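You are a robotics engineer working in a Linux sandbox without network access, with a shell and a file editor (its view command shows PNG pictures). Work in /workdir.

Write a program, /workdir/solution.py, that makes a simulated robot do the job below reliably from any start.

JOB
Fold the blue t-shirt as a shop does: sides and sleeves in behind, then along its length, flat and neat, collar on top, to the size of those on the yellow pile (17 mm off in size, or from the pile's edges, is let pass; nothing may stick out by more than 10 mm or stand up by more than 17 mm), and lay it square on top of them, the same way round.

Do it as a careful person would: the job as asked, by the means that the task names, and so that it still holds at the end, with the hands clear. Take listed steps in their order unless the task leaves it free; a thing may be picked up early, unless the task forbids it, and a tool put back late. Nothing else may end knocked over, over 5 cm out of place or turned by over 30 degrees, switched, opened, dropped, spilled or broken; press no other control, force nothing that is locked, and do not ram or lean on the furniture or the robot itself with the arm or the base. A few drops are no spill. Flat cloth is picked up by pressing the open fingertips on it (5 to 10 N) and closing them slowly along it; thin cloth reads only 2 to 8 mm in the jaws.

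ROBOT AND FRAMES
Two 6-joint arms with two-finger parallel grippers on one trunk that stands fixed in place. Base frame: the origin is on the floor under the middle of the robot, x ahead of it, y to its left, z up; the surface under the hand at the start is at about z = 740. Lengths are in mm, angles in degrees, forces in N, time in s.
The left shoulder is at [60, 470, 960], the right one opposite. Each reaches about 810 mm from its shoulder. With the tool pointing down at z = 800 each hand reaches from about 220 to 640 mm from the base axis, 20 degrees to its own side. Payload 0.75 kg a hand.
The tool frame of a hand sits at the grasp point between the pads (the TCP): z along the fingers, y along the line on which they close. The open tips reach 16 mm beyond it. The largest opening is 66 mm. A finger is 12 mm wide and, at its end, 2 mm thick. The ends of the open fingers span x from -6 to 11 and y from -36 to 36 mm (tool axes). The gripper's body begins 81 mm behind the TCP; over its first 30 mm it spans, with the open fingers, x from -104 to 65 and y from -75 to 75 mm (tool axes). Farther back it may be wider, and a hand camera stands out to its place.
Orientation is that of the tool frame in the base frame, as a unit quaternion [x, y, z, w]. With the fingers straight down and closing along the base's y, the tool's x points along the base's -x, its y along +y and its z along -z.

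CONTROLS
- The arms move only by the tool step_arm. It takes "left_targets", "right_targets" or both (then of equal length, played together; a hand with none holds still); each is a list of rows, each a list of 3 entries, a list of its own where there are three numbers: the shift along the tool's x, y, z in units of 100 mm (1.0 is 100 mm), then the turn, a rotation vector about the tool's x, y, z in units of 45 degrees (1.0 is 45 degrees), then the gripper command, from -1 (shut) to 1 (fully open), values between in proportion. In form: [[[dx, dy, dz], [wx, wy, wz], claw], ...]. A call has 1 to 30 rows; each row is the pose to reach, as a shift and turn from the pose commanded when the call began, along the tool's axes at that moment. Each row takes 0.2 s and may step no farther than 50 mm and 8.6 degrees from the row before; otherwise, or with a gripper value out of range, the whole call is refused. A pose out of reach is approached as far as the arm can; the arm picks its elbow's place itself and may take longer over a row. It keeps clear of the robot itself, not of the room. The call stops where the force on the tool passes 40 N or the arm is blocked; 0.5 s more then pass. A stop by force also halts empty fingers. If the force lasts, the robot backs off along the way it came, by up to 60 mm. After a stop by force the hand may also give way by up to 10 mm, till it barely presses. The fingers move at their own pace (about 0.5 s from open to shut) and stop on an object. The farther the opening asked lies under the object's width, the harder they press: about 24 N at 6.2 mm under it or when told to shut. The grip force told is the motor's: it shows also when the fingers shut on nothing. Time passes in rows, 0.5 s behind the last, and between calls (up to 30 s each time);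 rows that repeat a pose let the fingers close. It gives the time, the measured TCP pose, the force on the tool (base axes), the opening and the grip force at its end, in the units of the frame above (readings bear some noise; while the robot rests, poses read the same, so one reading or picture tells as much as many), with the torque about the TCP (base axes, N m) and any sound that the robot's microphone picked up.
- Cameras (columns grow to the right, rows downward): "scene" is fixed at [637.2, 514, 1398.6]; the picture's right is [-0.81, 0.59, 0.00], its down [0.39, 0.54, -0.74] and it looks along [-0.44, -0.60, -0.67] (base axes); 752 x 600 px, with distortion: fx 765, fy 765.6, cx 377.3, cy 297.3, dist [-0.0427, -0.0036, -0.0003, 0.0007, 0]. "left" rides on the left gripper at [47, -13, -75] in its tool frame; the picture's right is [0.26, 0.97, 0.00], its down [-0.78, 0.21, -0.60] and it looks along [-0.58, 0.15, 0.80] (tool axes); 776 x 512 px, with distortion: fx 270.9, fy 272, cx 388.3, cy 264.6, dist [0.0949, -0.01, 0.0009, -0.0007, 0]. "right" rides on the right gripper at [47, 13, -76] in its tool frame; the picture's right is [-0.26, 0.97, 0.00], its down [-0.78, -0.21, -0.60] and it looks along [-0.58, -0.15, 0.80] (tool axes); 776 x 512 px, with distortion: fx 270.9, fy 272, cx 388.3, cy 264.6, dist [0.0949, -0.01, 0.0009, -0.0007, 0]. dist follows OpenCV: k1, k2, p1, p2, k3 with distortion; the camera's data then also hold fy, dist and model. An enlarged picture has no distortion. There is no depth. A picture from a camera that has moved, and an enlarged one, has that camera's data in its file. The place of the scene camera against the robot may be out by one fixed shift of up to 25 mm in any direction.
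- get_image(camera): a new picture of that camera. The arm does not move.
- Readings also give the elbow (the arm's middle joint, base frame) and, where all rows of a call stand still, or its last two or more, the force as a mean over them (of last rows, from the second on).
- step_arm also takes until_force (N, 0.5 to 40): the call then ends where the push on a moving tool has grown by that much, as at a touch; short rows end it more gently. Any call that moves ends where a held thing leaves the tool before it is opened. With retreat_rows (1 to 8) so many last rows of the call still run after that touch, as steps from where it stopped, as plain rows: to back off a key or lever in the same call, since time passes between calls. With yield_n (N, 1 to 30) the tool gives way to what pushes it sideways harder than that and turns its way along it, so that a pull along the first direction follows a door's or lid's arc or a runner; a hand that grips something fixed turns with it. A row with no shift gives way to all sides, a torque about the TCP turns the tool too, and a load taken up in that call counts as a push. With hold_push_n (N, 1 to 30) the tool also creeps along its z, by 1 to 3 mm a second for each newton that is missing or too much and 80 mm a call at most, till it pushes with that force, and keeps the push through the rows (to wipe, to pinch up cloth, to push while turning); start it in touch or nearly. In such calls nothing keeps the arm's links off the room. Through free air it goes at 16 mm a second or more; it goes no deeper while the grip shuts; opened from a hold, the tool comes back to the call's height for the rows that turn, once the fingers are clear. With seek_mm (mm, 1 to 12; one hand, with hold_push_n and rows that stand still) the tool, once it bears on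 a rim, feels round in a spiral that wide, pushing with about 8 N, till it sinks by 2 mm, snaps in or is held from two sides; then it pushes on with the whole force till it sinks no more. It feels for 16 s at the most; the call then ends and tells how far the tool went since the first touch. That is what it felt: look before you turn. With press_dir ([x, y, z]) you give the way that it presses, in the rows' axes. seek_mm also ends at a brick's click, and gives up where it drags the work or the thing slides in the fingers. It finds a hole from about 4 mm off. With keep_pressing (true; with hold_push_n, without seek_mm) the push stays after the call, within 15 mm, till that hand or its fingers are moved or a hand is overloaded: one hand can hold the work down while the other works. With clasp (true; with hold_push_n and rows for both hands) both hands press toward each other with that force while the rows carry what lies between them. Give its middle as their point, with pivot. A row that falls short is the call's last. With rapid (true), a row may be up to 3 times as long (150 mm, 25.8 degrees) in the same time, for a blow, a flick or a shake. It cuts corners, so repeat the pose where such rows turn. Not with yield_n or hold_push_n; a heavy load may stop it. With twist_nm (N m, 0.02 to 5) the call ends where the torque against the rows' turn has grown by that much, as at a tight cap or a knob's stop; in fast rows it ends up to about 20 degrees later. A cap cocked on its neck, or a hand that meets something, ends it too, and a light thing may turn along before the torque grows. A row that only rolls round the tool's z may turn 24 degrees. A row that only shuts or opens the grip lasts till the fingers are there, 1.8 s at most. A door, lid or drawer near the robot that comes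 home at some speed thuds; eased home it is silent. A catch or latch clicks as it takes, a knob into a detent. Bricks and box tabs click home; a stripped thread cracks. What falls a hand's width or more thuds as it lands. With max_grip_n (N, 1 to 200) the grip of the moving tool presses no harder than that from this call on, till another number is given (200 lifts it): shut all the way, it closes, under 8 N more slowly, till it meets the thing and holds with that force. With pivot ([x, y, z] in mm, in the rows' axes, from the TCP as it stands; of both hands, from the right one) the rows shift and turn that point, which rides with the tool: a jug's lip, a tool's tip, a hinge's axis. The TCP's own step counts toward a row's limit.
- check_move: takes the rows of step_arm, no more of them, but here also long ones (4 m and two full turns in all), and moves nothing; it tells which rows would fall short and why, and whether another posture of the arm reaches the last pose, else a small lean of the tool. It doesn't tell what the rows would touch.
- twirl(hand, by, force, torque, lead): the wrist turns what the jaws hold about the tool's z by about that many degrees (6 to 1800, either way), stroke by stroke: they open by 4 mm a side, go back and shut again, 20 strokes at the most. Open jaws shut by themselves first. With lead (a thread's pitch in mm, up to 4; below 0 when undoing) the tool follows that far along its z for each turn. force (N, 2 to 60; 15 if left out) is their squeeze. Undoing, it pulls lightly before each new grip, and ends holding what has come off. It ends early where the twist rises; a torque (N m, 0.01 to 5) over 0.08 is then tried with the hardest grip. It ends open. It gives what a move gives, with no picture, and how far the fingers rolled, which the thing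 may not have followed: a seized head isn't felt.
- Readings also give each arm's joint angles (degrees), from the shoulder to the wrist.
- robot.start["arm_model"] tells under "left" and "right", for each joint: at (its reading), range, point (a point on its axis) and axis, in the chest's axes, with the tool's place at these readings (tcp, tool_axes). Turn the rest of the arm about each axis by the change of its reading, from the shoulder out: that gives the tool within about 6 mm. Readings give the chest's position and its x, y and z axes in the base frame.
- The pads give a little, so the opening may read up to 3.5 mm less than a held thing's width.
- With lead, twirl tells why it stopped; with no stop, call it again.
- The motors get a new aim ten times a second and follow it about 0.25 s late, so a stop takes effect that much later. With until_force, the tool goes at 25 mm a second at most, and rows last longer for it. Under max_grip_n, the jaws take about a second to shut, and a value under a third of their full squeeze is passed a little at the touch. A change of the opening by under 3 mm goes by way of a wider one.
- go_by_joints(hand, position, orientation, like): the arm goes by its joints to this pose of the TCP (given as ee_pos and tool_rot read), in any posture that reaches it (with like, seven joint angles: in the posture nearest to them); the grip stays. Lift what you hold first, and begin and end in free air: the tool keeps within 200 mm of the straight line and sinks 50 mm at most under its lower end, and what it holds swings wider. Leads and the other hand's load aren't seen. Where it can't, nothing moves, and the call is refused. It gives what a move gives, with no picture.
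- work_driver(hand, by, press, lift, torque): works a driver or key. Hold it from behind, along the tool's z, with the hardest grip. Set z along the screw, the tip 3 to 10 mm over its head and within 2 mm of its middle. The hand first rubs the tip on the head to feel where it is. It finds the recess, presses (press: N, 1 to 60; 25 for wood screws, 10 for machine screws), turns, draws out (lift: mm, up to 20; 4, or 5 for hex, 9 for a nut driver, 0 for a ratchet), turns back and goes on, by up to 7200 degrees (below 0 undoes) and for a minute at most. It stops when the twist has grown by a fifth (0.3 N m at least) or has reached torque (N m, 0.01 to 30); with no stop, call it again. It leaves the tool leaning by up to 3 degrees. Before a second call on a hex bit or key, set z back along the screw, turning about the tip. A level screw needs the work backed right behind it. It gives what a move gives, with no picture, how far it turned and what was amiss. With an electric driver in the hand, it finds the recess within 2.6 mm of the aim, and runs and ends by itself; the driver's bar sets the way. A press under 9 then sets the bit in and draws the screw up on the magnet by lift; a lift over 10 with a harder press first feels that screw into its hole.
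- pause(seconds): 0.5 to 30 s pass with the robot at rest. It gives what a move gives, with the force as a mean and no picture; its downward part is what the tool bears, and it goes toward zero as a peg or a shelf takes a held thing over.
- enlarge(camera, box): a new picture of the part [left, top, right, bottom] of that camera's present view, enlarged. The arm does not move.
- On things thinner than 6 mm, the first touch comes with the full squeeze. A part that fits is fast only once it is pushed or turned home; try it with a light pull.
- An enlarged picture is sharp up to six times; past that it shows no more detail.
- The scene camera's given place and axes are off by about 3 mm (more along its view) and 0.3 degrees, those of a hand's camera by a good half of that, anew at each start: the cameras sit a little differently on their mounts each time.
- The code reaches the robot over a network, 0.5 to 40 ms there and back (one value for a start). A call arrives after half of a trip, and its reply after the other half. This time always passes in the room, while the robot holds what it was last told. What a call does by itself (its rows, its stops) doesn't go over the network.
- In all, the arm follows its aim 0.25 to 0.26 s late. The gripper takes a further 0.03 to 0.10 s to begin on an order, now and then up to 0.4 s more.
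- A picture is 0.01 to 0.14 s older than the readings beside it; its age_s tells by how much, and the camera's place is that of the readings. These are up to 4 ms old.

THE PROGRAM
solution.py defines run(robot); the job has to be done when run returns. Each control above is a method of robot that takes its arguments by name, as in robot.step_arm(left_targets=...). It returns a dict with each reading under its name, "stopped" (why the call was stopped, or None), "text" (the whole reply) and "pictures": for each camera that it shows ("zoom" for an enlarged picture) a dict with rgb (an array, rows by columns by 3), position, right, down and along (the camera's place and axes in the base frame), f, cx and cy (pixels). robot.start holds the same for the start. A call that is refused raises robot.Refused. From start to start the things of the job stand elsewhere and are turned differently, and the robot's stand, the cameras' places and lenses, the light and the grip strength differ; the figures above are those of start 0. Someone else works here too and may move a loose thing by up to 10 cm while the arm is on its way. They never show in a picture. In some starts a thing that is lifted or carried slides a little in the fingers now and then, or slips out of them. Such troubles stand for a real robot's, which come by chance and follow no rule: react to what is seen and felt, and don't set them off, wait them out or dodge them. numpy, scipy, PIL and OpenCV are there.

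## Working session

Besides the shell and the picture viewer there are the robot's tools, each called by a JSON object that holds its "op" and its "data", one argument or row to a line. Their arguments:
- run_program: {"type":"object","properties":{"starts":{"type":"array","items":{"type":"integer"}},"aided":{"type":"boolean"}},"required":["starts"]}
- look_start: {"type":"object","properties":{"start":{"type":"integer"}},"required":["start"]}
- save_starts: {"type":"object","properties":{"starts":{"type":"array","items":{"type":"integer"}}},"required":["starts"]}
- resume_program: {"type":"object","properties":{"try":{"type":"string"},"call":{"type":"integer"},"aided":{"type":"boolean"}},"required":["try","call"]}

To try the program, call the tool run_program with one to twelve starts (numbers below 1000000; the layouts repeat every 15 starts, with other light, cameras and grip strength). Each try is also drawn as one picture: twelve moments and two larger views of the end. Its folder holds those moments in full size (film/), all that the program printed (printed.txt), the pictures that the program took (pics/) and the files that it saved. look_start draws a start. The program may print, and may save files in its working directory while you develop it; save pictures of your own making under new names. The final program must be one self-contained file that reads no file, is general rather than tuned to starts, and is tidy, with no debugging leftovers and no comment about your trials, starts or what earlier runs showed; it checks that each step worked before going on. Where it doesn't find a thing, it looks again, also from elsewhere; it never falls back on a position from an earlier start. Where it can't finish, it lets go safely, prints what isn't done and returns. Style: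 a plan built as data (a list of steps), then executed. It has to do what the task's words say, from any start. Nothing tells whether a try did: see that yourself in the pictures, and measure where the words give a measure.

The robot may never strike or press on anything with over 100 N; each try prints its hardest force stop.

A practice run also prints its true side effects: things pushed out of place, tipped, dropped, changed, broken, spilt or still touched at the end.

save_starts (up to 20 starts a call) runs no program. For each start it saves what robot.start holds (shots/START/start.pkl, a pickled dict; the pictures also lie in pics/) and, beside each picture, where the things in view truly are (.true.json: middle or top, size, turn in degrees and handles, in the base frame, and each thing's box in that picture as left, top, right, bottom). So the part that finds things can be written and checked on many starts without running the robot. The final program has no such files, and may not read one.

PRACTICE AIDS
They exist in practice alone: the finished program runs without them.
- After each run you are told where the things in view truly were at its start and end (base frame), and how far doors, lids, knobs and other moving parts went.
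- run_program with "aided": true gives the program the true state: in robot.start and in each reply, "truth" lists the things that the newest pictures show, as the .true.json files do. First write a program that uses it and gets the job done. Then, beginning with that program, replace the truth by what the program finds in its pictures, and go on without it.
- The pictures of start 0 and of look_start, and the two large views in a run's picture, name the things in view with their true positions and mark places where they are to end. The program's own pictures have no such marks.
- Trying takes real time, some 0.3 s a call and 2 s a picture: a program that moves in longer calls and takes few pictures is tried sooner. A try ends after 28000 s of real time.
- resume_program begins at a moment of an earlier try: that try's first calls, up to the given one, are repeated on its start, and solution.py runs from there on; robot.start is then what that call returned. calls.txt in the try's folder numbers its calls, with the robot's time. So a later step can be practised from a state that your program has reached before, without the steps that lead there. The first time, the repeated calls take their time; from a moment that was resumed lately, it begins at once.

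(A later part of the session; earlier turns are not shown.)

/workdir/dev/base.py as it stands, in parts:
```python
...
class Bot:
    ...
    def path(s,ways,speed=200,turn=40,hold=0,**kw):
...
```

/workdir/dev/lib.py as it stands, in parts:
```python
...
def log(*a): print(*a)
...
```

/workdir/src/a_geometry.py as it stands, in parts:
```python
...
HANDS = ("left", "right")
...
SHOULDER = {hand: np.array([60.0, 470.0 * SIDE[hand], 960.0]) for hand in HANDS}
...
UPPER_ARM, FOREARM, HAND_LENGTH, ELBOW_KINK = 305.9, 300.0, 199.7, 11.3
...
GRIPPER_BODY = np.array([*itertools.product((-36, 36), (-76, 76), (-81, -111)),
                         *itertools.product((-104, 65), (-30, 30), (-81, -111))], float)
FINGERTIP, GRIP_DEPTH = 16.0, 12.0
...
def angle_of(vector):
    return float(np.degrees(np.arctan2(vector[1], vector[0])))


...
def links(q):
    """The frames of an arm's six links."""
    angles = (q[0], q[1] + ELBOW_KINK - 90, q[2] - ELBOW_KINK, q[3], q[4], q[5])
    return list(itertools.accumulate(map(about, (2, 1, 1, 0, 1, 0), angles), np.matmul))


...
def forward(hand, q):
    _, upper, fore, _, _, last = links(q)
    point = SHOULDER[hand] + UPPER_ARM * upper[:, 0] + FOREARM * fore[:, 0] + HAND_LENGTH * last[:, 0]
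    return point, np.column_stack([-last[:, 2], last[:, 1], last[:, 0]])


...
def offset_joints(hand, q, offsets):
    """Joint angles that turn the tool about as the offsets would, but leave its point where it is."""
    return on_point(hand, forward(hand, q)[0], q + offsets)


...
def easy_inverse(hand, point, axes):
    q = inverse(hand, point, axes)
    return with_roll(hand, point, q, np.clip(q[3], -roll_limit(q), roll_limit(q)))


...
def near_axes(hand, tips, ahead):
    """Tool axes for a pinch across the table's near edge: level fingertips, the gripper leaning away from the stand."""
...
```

View /workdir/view/b.png

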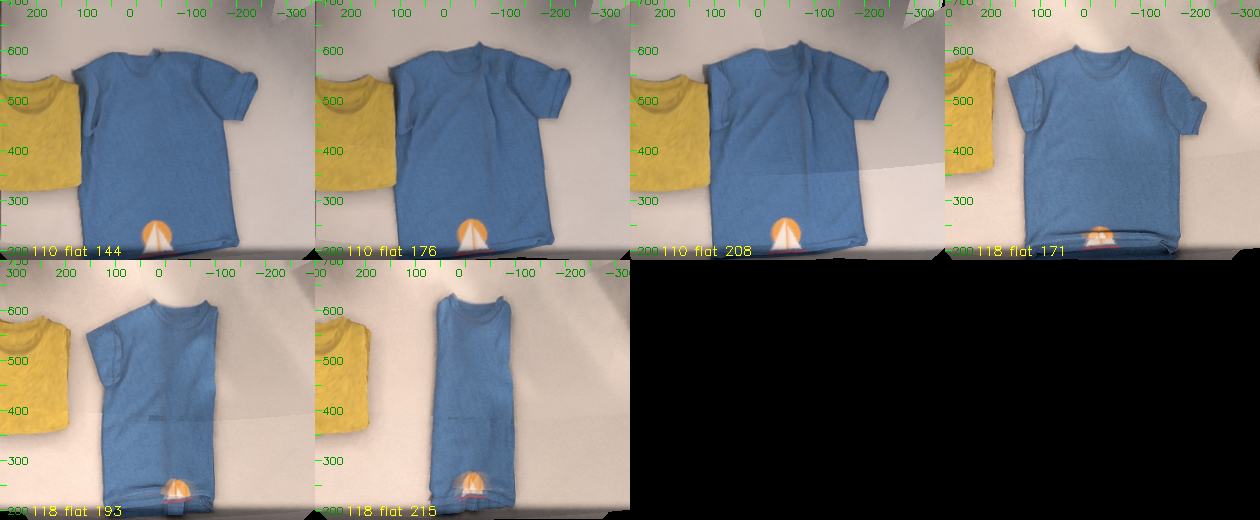

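```bash
cd /workdir; cat > /tmp/u.py <<'E'
import sys; sys.path.insert(0,'/workdir/dev')
from lib import *
for run in sorted(glob.glob('runs/11[46]_*')):
    L=open(run+'/log.txt').read().splitlines()
    z=[l for l in L if l.startswith('zero')][0]; Z={h:np.array(eval(m)) for h,m in zip(HANDS,re.findall(r'array\((\[.*?\])\)',z))}
    step=None
    for i,l in enumerate(L):
        if l.startswith('====='): step=l.split()[1]
        if l.startswith('tuck '):
            a,b=[np.array([float(x) for x in m.split()]) for m in re.findall(r'\[(.*?)\]',l)]
            hand='left' if step=='tuck_right' else 'right'
            ax=near_axes(hand,b,angle_of(a-b)); p=b-FINGERTIP*ax[:,2]
            q=easy_inverse(hand,p,ax); P,A=forward(hand,offset_joints(hand,q,-Z[hand])); body=P+GRIPPER_BODY@A.T
            j=next(k for k in range(i,len(L)) if L[k].startswith('pinch miss')); st=sum("robot's body" in x for x in L[i:j])
            low=body[body[:,2]<835]; e=SHOULDER[hand]+UPPER_ARM*links(q)[1][:,0]
            print(run[-3:],hand[0],b[:2],'stops',st,'z',ax[:,2].round(2).tolist(),'yaw %.0f'%angle_of(-ax[:,0]),'minx',body[body[:,0].argmin()].round(),'low',low[low[:,0].argmin()].round(),'elbow',e.round(),'q1',q[0].round())
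for run in sorted(glob.glob('runs/11[346]_*')):
    o=[]
    for l in open(run+'/log.txt'):
        m=re.match(r'peek (laid|done) .*?(\[\[\[.*?\]\], \[.*?\], [\d.]+\]) \[\(\[([\d.]+), ([\d.]+)',l)
        if m: c,n,z=eval(m.group(2)); o.append(np.r_[np.array(c)[:,0],n[0]]-float(m.group(3)))
    if len(o)>1: print(run[-3:],'laid',o[0],'release',o[1]-o[0])
E
python3 /tmp/u.py
```

```text
100 l [ 216. -110.] stops 0 z [-0.18, -0.1, -0.98] yaw 30 minx [ 162. -105.  848.] low [228. -18. 829.] elbow [ 159.  187. 1023.] q1 -71.0
100 r [216.  38.] stops 0 z [-0.21, -0.02, -0.98] yaw 7 minx [170.  64. 848.] low [265. 118. 827.] elbow [ 162. -208. 1081.] q1 69.0
104 l [224. -74.] stops 0 z [-0.21, 0.01, -0.98] yaw -4 minx [185. -42. 850.] low [282.   3. 823.] elbow [ 166.  192. 1033.] q1 -69.0
104 r [218.  71.] stops 0 z [-0.21, 0.0, -0.98] yaw -0 minx [174.  42. 848.] low [273.  -4. 829.] elbow [ 163. -195. 1047.] q1 69.0
t92 l [226. -86.] stops 0 z [-0.21, -0.03, -0.98] yaw 7 minx [178. -61. 847.] low [272.  -4. 828.] elbow [ 167.  191. 1026.] q1 -69.0
t92 r [222.  46.] stops 0 z [-0.21, 0.01, -0.98] yaw -2 minx [178.  17. 849.] low [276. -30. 828.] elbow [ 165. -208. 1078.] q1 68.0
t93 l [222. -90.] stops 0 z [-0.21, -0.02, -0.98] yaw 7 minx [178. -64. 849.] low [270.  -7. 825.] elbow [ 165.  189. 1020.] q1 -70.0
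t93 r [220.  58.] stops 0 z [-0.21, -0.0, -0.98] yaw 1 minx [181.  28. 850.] low [279. -18. 825.] elbow [ 164. -201. 1062.] q1 69.0
t94 l [226. -85.] stops 0 z [-0.21, -0.02, -0.98] yaw 4 minx [177. -58. 847.] low [275.  -7. 830.] elbow [ 167.  190. 1023.] q1 -69.0
t94 r [220.  54.] stops 0 z [-0.21, -0.01, -0.98] yaw 4 minx [176.  83. 848.] low [271. 135. 825.] elbow [ 164. -202. 1064.] q1 69.0
110 l [ 220. -132.] stops 10 z [-0.2, -0.24, -0.95] yaw 50 minx [156. -84. 840.] low [203. -33. 820.] elbow [ 163.  190. 1028.] q1 -70.0
110 l [ 222. -134.] stops 9 z [-0.21, -0.23, -0.95] yaw 48 minx [159. -84. 840.] low [208. -35. 820.] elbow [ 165.  189. 1018.] q1 -70.0
110 l [ 222.  -133.5] stops 10 z [-0.2, -0.24, -0.95] yaw 51 minx [157. -86. 840.] low [204. -35. 820.] elbow [ 164.  190. 1024.] q1 -70.0
111 l [220. -95.] stops 0 z [-0.2, -0.05, -0.98] yaw 14 minx [170. -76. 848.] low [257. -10. 829.] elbow [ 163.  189. 1023.] q1 -70.0
111 r [222.  54.] stops 0 z [-0.21, -0.01, -0.98] yaw 3 minx [178.  31. 850.] low [272. -24. 829.] elbow [ 165. -202. 1064.] q1 69.0
113 l [226. -91.] stops 6 z [-0.2, -0.04, -0.98] yaw 10 minx [172. -64. 844.] low [270. -12. 833.] elbow [ 167.  190. 1020.] q1 -69.0
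113 r [226.  58.] stops 0 z [-0.21, 0.0, -0.98] yaw -0 minx [187.  27. 850.] low [284. -20. 823.] elbow [ 167. -202. 1060.] q1 68.0
116 l [ 270. -146.] stops 0 z [-0.01, -0.47, -0.88] yaw -91 minx [ 194. -128.  842.] low [198. -65. 808.] elbow [ 170.  204. 1064.] q1 -68.0
116 r [270.   0.] stops 0 z [-0.21, 0.0, -0.98] yaw -0 minx [224. -27. 848.] low [323. -74. 831.] elbow [ 190. -230. 1098.] q1 62.0
118 l [ 218. -108.] stops 0 z [-0.18, -0.1, -0.98] yaw 27 minx [171. -97. 851.] low [237. -12. 822.] elbow [ 160.  187. 1021.] q1 -70.0
118 r [218.  74.] stops 0 z [-0.21, 0.01, -0.98] yaw -2 minx [178.  42. 849.] low [274.  -7. 822.] elbow [ 163. -195. 1045.] q1 69.0
121 l [222. -83.] stops 0 z [-0.21, 0.0, -0.98] yaw -1 minx [188. -52. 852.] low [283.  -4. 820.] elbow [ 165.  189. 1022.] q1 -70.0
121 r [220.  68.] stops 0 z [-0.21, 0.01, -0.98] yaw -1 minx [178.  38. 849.] low [275. -10. 826.] elbow [ 164. -197. 1051.] q1 69.0
t75 laid [100. 103.  37.  50. 110.] release [  0.  -1.  -1.  -9. -10.]
100 laid [101.  88.  89.  54. 124.] release [  0.   1.  -3. -13. -10.]
104 laid [ 88.  79.  53.  31. 106.] release [ 0. -1.  0.  0. -2.]
t92 laid [ 94.  76.  70.  68. 118.] release [-4. -1. -1. -6. -9.]
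t93 laid [ 96.  84.  77.  61. 120.] release [ 0.  0.  0. -7. -7.]
t94 laid [ 97.  81.  40.  74. 113.] release [ 0.  0.  0. -1. -1.]
111 laid [ 67.  91.  57.  65. 105.] release [ 2. -2. -1. -1. -8.]
113 laid [ 92.  67.  72.  63. 120.] release [ -2. -10. -10.  -3. -15.]
116 laid [ 97.  73.  46.  44. 104.] release [-2.  2. -2. -1. -3.]
118 laid [ 70.  85.  68.  61. 103.] release [ -2.  -6.  -7.  -8. -14.]
121 laid [44. 73. 35. 21. 96.] release [ -8.   1.  -1.  -5. -13.]
```

```bash
cd /workdir && cat dev/x3.py && wc -l src/*.py && cat src/a_geometry.py src/b_arms.py
```

```text
SETBACKS = 3
T_MAX = dict(lay_by_diagonal=230, take_diagonal=200, pick_up=170, take_hem=300, tuck_right=340, tuck_left=380, put_pile_back=0)
def FORCE(job): return None
  226 src/a_geometry.py
  190 src/b_arms.py
  283 src/c_vision.py
  204 src/d_skills.py
  428 src/e_steps.py
  115 src/f_plan.py
 1446 total
"""Fold the blue t-shirt and lay it on the yellow pile. Lengths in mm, angles in degrees."""
import collections
import itertools
import re

import cv2
import numpy as np
from scipy import ndimage, stats
from scipy.spatial.transform import Rotation, Slerp
import json, pickle, time  #dbg
LOG = open('log.txt', 'w')  #dbg
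np.set_printoptions(precision=1, suppress=True, linewidth=200)  #dbg
def log(*a): print(__import__('re').sub(r'(\.\d)\d+', r'\1', ' '.join(map(str, a)).replace('np.float64', '')) if a[0] != '  look' else ' '.join(map(str, a)), file=LOG, flush=True)  #dbg

HANDS = ("left", "right")
OTHER = {"left": "right", "right": "left"}
SIDE = {"left": 1, "right": -1}
SHOULDER = {hand: np.array([60.0, 470.0 * SIDE[hand], 960.0]) for hand in HANDS}
MIRROR = {"left": np.array([-1, 1, 1, -1, 1, -1]), "right": np.ones(6)}
UPPER_ARM, FOREARM, HAND_LENGTH, ELBOW_KINK = 305.9, 300.0, 199.7, 11.3
FINGERS_DOWN = np.diag([-1.0, 1.0, -1.0])
OPEN, SHUT = 66.0, 0.0
GRIPPER_BODY = np.array([*itertools.product((-36, 36), (-76, 76), (-81, -111)),
                         *itertools.product((-104, 65), (-30, 30), (-81, -111))], float)
FINGERTIP, GRIP_DEPTH = 16.0, 12.0
PACKET = np.array([226.0, 186.0])
PILE_HEIGHT = 42.0
HEM_WIDTH, SHOULDER_WIDTH = 166.0, 160.0
GRABS = ((0, 6), (-36, 12), (25, 12), (-20, -12), (0, 26))
MOST_TRIES, MOST_STEPS, MOST_SECONDS = 3, 200, 2400
TABLE, STAND_FACE, STAND_TOP = 740.0, 190.0, 827.0
UP = np.array([0.0, 0.0, 1.0])


class Setback(Exception):
    """A step did not give what the next one needs."""


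class OutOfReach(Setback):
    """The arm could not follow its rows."""


# ---------------------------------------------------------------- geometry

def wrap(angle, period=360):
    return (angle + period / 2) % period - period / 2


def heading(angle):
    return np.array([np.cos(np.radians(angle)), np.sin(np.radians(angle))])


def angle_of(vector):
    return float(np.degrees(np.arctan2(vector[1], vector[0])))


def length(vector):
    return float(np.linalg.norm(vector))


def at(point, z):
    return np.array([point[0], point[1], z], float)


def about(axis, angle):
    """Rotation about the x (0), y (1) or z (2) axis."""
    c, s = heading(angle)
    i, j = (axis + 1) % 3, (axis + 2) % 3
    matrix = np.eye(3)
    matrix[i, i], matrix[i, j], matrix[j, i], matrix[j, j] = c, -s, s, c
    return matrix


def turn_between(first, second):
    return float(np.degrees(np.arccos(np.clip((np.trace(first.T @ second) - 1) / 2, -1, 1))))


def tool(yaw=0.0, lean=0.0, toward=None):
    """Fingers down and turned by yaw, then leaned so that the tips point to the bearing toward."""
    toward = yaw if toward is None else toward
    return about(2, toward) @ about(1, -lean) @ about(2, yaw - toward) @ FINGERS_DOWN


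def sideways(hand, ahead, yaw, lean):
    """Fingers pointing in at a strip of cloth from the hand's own side."""
    return tool(ahead - SIDE[hand] * yaw, lean)


def bearing(hand, point):
    return angle_of(np.asarray(point)[:2] - SHOULDER[hand][:2])


def farthest(hand, y, reach):
    """The x at which the line y is the given reach away from the shoulder."""
    return SHOULDER[hand][0] + np.sqrt(max(0.0, reach ** 2 - (y - SHOULDER[hand][1]) ** 2))


def links(q):
    """The frames of an arm's six links."""
    angles = (q[0], q[1] + ELBOW_KINK - 90, q[2] - ELBOW_KINK, q[3], q[4], q[5])
    return list(itertools.accumulate(map(about, (2, 1, 1, 0, 1, 0), angles), np.matmul))


def joint_axes(q):
    return np.array([frame[:, axis] for frame, axis in zip(links(q), (2, 1, 1, 0, 1, 0))])


def forward(hand, q):
    _, upper, fore, _, _, last = links(q)
    point = SHOULDER[hand] + UPPER_ARM * upper[:, 0] + FOREARM * fore[:, 0] + HAND_LENGTH * last[:, 0]
    return point, np.column_stack([-last[:, 2], last[:, 1], last[:, 0]])


def stretch(hand, point, axes):
    """Distance from the shoulder to the wrist."""
    return length(point - HAND_LENGTH * axes[:, 2] - SHOULDER[hand])


def inverse(hand, point, axes, roll=0.0):
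    """Joint angles for a tool pose, with the forearm's roll nearest to the given one."""
    wrist = point - HAND_LENGTH * axes[:, 2] - SHOULDER[hand]
    d = min(length(wrist), UPPER_ARM + FOREARM - 1)
    rise = angle_of((length(wrist[:2]), wrist[2]))
    rise += np.degrees(np.arccos((UPPER_ARM ** 2 + d ** 2 - FOREARM ** 2) / (2 * UPPER_ARM * d)))
    bend = np.degrees(np.arccos((d ** 2 - UPPER_ARM ** 2 - FOREARM ** 2) / (2 * UPPER_ARM * FOREARM)))
    fore = about(2, angle_of(wrist)) @ about(1, bend - rise)
    m = fore.T @ np.column_stack([axes[:, 2], axes[:, 1], -axes[:, 0]])
    q4, q5 = angle_of((-m[2, 0], m[1, 0])), angle_of((m[0, 0], length(m[1:, 0])))
    if abs(wrap(q4 - roll)) > 90:
        q4, q5 = wrap(q4 + 180), -q5
    rest = (about(0, q4) @ about(1, q5)).T @ m
    return np.array([angle_of(wrist), 90 - ELBOW_KINK - rise, bend + ELBOW_KINK, q4, q5, angle_of(rest[1:, 1])])


def roll_limit(q):
    """A nearly straight wrist tilts sideways only by spinning the forearm; this much of that is allowed."""
    bent, sideways = np.abs(q[4] * heading(q[3]))
    return 3 * bent + 6 * max(0.0, sideways - 15)


def on_point(hand, point, q):
    """Joint angles that keep the wrist as in q and bring the tool to a point close by."""
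    for _ in range(3):
        tip, elbow = forward(hand, q)[0], SHOULDER[hand] + UPPER_ARM * links(q)[1][:, 0]
        levers = np.radians(np.cross(joint_axes(q)[:3], tip - [SHOULDER[hand], SHOULDER[hand], elbow]))
        q = q + np.r_[np.linalg.solve(levers @ levers.T + 0.5 * np.eye(3), levers @ (point - tip)), 0, 0, 0]
    return q


def with_roll(hand, point, q, roll):
    """Joint angles near q with the given roll of the forearm: the tool stays on the point and tilts a little."""
    excess = wrap(q[3] - roll)
    q = np.r_[q[:3], roll, q[4] * heading(excess)[0], wrap(q[5] + excess)]
    return on_point(hand, point, q) if abs(excess) > 0.01 else q


def offset_joints(hand, q, offsets):
    """Joint angles that turn the tool about as the offsets would, but leave its point where it is."""
    return on_point(hand, forward(hand, q)[0], q + offsets)


def true_pose(hand, q, zero):
    """The joints' zero errors turn the tool; its point is where the robot reads it."""
    return forward(hand, q)[0], forward(hand, q + zero)[1]


def easy_inverse(hand, point, axes):
    q = inverse(hand, point, axes)
    return with_roll(hand, point, q, np.clip(q[3], -roll_limit(q), roll_limit(q)))


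def joint_path(hand, start, poses):
    """Joint angles along tool poses; the wrist turns over only where it cannot keep its usual posture."""
    path = [start] + [easy_inverse(hand, *pose) for pose in poses]
    if np.abs(np.diff(path, axis=0)[:, 3:]).max() < 45:
        return path
    path = [start]
    for point, axes in poses:
        last = path[-1]
        q = inverse(hand, point, axes, last[3])
        roll = last[3] + wrap(q[3] - last[3]) * q[4] ** 2 / (q[4] ** 2 + 8 ** 2)
        q = with_roll(hand, point, q, np.clip(roll, -165, 165))
        path.append(np.r_[q[:5], np.clip(last[5] + wrap(q[5] - last[5]), -165, 165)])
    return path


def reaches(hand, point, axes, limit=570.0):
    body = point + GRIPPER_BODY @ axes.T
    if not 170 < stretch(hand, point, axes) < limit or np.any((body[:, 0] < STAND_FACE) & (body[:, 2] < STAND_TOP)):
        return False
    q = inverse(hand, point, axes)
    return -98 < q[1] < 69 and abs(q[3]) < min(80, roll_limit(q) + 1) and -98 < q[4] < 119 and abs(q[5]) < 165


def leaned(hand, point, axes, least=0, limit=570.0):
    """The given tool axes, leaned away from the shoulder, and swivelled if need be, no more than it takes to reach."""
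    frame = about(2, bearing(hand, point))
    for swivel, lean in itertools.product((0, 12, -12, 24, -24, 36, -36), range(least, 100, 2)):
        tilted = frame @ about(1, -lean) @ frame.T @ about(2, swivel) @ axes
        if reaches(hand, point, tilted, min(596, limit + max(0, lean - 40) * 0.6)):
            return tilted
    raise Setback(f"the {hand} hand does not reach {np.round(point)}")


def pinch_axes(hand, tips, closing=None, slack=0.7):
    """Tool axes that put both fingertips level on a spot, closing as nearly as may be along the given bearing."""
    natural = bearing(hand, tips)
    wanted = natural if closing is None else natural + wrap(closing - 90 - natural, 180)
    choices = sorted(itertools.product(range(-90, 91, 5), range(-12, 53, 4)), key=lambda c: abs(c[0]) + slack * abs(c[1]))
    for limit in (560, 585):
        for swivel, lean in choices:
            axes = tool(wanted + swivel, lean)
            point = tips - FINGERTIP * axes[:, 2]
            if reaches(hand, point - 8 * UP, axes, limit) and reaches(hand, point + 70 * UP, axes, limit + 10):
                return axes
    raise Setback(f"the {hand} hand cannot pinch at {np.round(tips)}")


def near_axes(hand, tips, ahead):
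    """Tool axes for a pinch across the table's near edge: level fingertips, the gripper leaning away from the stand."""
    for swivel, lean in itertools.product(range(0, 66, 5), (-12, -18)):
        axes = tool(ahead + SIDE[hand] * swivel, lean)
        if reaches(hand, tips - FINGERTIP * axes[:, 2], axes, 592):
            return axes
    return pinch_axes(hand, tips)


# ---------------------------------------------------------------- motion

class Arms:
    """Both arms, moved in true poses: the joints' zero errors are taken out of aims and readings."""

    ROW_TIME, ROW_SHIFT, ROW_TURN = 0.2, 46.0, 7.5

    def __init__(self, robot):
        self.robot = robot
        self.reading = robot.start
        self.zero = {hand: np.zeros(6) for hand in HANDS}
        self.sent = {hand: self.read_pose(hand) for hand in HANDS}
        self.planned = {hand: self.read_joints(hand) for hand in HANDS}
        self.jaws = {hand: OPEN for hand in HANDS}
        self.adrift = set(HANDS)
        self.truth = None; self.t0 = time.time()  #dbg

    def read_joints(self, hand):
        return np.delete(self.reading[hand + "_joint angles"], 2) * MIRROR[hand]

    def read_pose(self, hand):
        axes = Rotation.from_quat(self.reading[hand + "_tool_rot"]).as_matrix()
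        return np.array(self.reading[hand + "_ee_pos"], float), axes

    def pose(self, hand):
        return true_pose(hand, self.read_joints(hand), self.zero[hand])

    def place(self, hand):
        return self.pose(hand)[0]

    def aim(self, hand):
        return forward(hand, self.planned[hand])

    def to_send(self, hand, q):
        """The pose that the robot must be told for these true joint angles."""
        return forward(hand, offset_joints(hand, q, -self.zero[hand]))

    def lift_force(self, hand):
        return self.reading[hand + "_ft_force"][2]

    def holds(self, hand, least=0.25):
        return self.jaws[hand] == SHUT and self.reading[hand + "_width"] > least

    def set_zero(self, hand, zero):
        self.planned[hand] = offset_joints(hand, self.planned[hand], zero - self.zero[hand])
        self.zero[hand] = zero

    def command(self, control, **arguments):
        try:
            self.reading = control(**arguments)
        except self.robot.Refused as refusal:
            raise Setback(f"the robot refused a move: {refusal}") from refusal

    def send_by_joints(self, hand, pose, like):
        self.command(self.robot.go_by_joints, hand=hand, position=pose[0].tolist(),
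                     orientation=Rotation.from_matrix(pose[1]).as_quat().tolist(),
                     like=np.insert(like * MIRROR[hand], 2, 0).tolist())

    def go_by_joints(self, hand, goal):
        q = easy_inverse(hand, *goal)
        self.send_by_joints(hand, self.to_send(hand, q), q - self.zero[hand])
        self.sent[hand], self.planned[hand] = self.to_send(hand, q), q
        if length(self.place(hand) - goal[0]) > 60:
            self.take_aim(hand)
            log('go_by_joints stopped', hand, self.reading['stopped'])  #dbg
            raise Setback("a move was stopped")

    def take_aim(self, hand):
        """Make the robot's commanded pose a known one: the place where the hand stands."""
        self.sent[hand] = self.read_pose(hand)
        q = inverse(hand, *self.sent[hand], self.read_joints(hand)[3])
        self.planned[hand] = offset_joints(hand, q, self.zero[hand])
        try:
            self.send_by_joints(hand, self.sent[hand], q)
            self.adrift.discard(hand)
        except Setback:
            self.adrift.add(hand)
            log('take_aim refused', hand)  #dbg

    def play(self, tracks):
        """Send rows of (true joint angles, opening) for one hand or both."""
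        for first in range(0, len(next(iter(tracks.values()))), 30):
            chunk = {hand: track[first:first + 30] for hand, track in tracks.items()}
            targets = {}
            for hand, track in chunk.items():
                origin, frame = self.sent[hand]
                targets[hand + "_targets"] = rows = []
                for q, jaws in track:
                    point, axes = self.to_send(hand, q)
                    turn = Rotation.from_matrix(frame.T @ axes).as_rotvec(degrees=True)
                    rows.append([(frame.T @ (point - origin) / 100).tolist(), (turn / 45).tolist(),
                                 float(np.clip(2 * jaws / OPEN - 1, -1, 1))])
            self.command(self.robot.step_arm, **targets)
            for hand, track in chunk.items():
                self.planned[hand], self.jaws[hand] = track[-1]
                self.sent[hand] = self.to_send(hand, self.planned[hand])
                log('  t=%.1f r=%.0f #%d' % (self.reading['time'], time.time() - self.t0, self.robot._n), hand[0], self.aim(hand)[0].round(), 'err', self.place(hand) - self.aim(hand)[0], 'rot %.0f' % turn_between(self.pose(hand)[1], self.aim(hand)[1]), 'w', self.reading[hand + '_width'], 'F', self.reading[hand + '_ft_force'], 'q', track[-1][0].round())  #dbg
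            stopped = self.reading["stopped"]
            short = [float(mm) for mm in re.findall(r"short by ([\d.]+) mm", self.reading["text"])]
            if stopped or short: log('STOP', stopped, [l for l in self.reading['text'].splitlines() if 'row' in l])  #dbg
            behind = max(length(self.place(hand) - self.aim(hand)[0]) for hand in chunk)
            if stopped or short and (max(short) > 20 or behind > 45):
                for hand in chunk:
                    self.take_aim(hand)
                raise Setback("a move was stopped") if stopped else OutOfReach("a move fell short")
            if short:
                self.adrift.update(chunk)

    def follow(self, paths, speed, jaws=None, rest=0, ease=True):
        """Run along finely sampled joint paths together, at about the given speed."""
        costs = []
        for hand, path in paths.items():
            poses = [forward(hand, q) for q in path]
            costs.append([max(length(b[0] - a[0]) / min(self.ROW_SHIFT, speed * self.ROW_TIME),
                              turn_between(a[1], b[1]) / self.ROW_TURN, np.abs(v - u).max() / 16, 1e-4)
                          for a, b, u, v in zip(poses, poses[1:], path, path[1:])])
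        along = np.r_[0, np.cumsum(np.max(costs, axis=0))]
        ramp = 3.0 if ease and along[-1] > 2 else 1.0
        for count in itertools.count(1):
            pace = np.minimum(1, np.minimum(np.arange(1, count + 1), np.arange(count, 0, -1)) / ramp)
            if pace.sum() >= along[-1]:
                break
        marks = np.cumsum(pace) / pace.sum()
        tracks = {}
        for hand, path in paths.items():
            start = self.jaws[hand]
            end = start if jaws is None else jaws[hand] if isinstance(jaws, dict) else jaws
            track = [(np.array([np.interp(mark * along[-1], along, joint) for joint in np.transpose(path)]),
                      start + (end - start) * mark) for mark in marks]
            tracks[hand] = track[:-1] + [(track[-1][0], end)] * (1 + rest)
        self.play(tracks)

    def swing(self, goals, speed=240, **how):
        """Go to {hand: (point, axes)} with all joints turning evenly."""
        for hand, goal in goals.items():
            if hand in self.adrift:
                self.take_aim(hand)
            if abs(self.read_joints(hand)[3]) > 90 or abs(self.read_joints(hand)[3] - self.planned[hand][3]) > 60:
                self.go_by_joints(hand, goal)
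        for last_try in (False, True):
            try:
                return self.follow({hand: np.linspace(self.planned[hand], easy_inverse(hand, *goal), 40)
                                    for hand, goal in goals.items()}, speed, **how)
            except OutOfReach:
                if last_try:
                    raise
                for hand, goal in goals.items():
                    self.go_by_joints(hand, goal)

    def trace(self, stations, speed=180, **how):
        """Go in straight lines through a list of {hand: (point, axes)}; where that is cut short, go on from there."""
        for _ in range(2):
            try:
                return self.follow(self.lines(stations), speed, **how)
            except OutOfReach:
                away = [sum(length(point - self.place(hand)) for hand, (point, _) in each.items()) for each in stations]
                stations = stations[min(np.argmin(away) + 1, len(stations) - 1):]
        self.follow(self.lines(stations), speed, **how)

    def lines(self, stations):
        paths = {}
        for hand in stations[0]:
            stops, poses = [self.aim(hand)] + [station[hand] for station in stations], []
            for (p0, a0), (p1, a1) in zip(stops, stops[1:]):
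                parts = np.linspace(0, 1, 21)[1:]
                poses += zip(p0 + np.outer(parts, p1 - p0), Slerp([0, 1], Rotation.from_matrix([a0, a1]))(parts).as_matrix())
            paths[hand] = joint_path(hand, self.planned[hand], poses)
        return paths

    def shifted(self, shifts):
        return {hand: (self.aim(hand)[0] + shift, self.aim(hand)[1]) for hand, shift in shifts.items()}

    def trued(self, goals):
        """Aims that make up for the joints' present lag and sag."""
        return {hand: (point + self.aim(hand)[0] - self.place(hand), axes) for hand, (point, axes) in goals.items()}

    def shift(self, shifts, speed=150, **how):
        self.trace([self.shifted(shifts)], speed, **how)

    def look(self, hand):
        reply = self.robot.get_image(camera=hand)
        for t in reply.get('truth') or []:  #dbg
            if t['name'].startswith('blue'): self.truth = t; log('  truth', {k: t[k] for k in ('own_corners', 'neck', 'lies_open', 'top_z')})  #dbg
        log('  look', hand, self.robot._n, json.dumps([self.read_joints(hand).tolist(), self.zero[hand].round(2).tolist()]))  #dbg
        return View(reply["pictures"][hand], hand, self.read_joints(hand), self.zero[hand])

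def peek(arms, tag):  #dbg
    R = arms.robot.get_image(camera='scene').get('truth') or []  #dbg
    log('peek', tag, [fingertips(arms, h).round() for h in HANDS], *[[t.get(k) for k in ('own_corners', 'neck', 'top_z')] for t in R if t['name'].startswith('blue')], [(t['centre'][:2], t['yaw']) for t in R if 'yellow' in t['name'] and t['centre'][2] > 760])  #dbg
```

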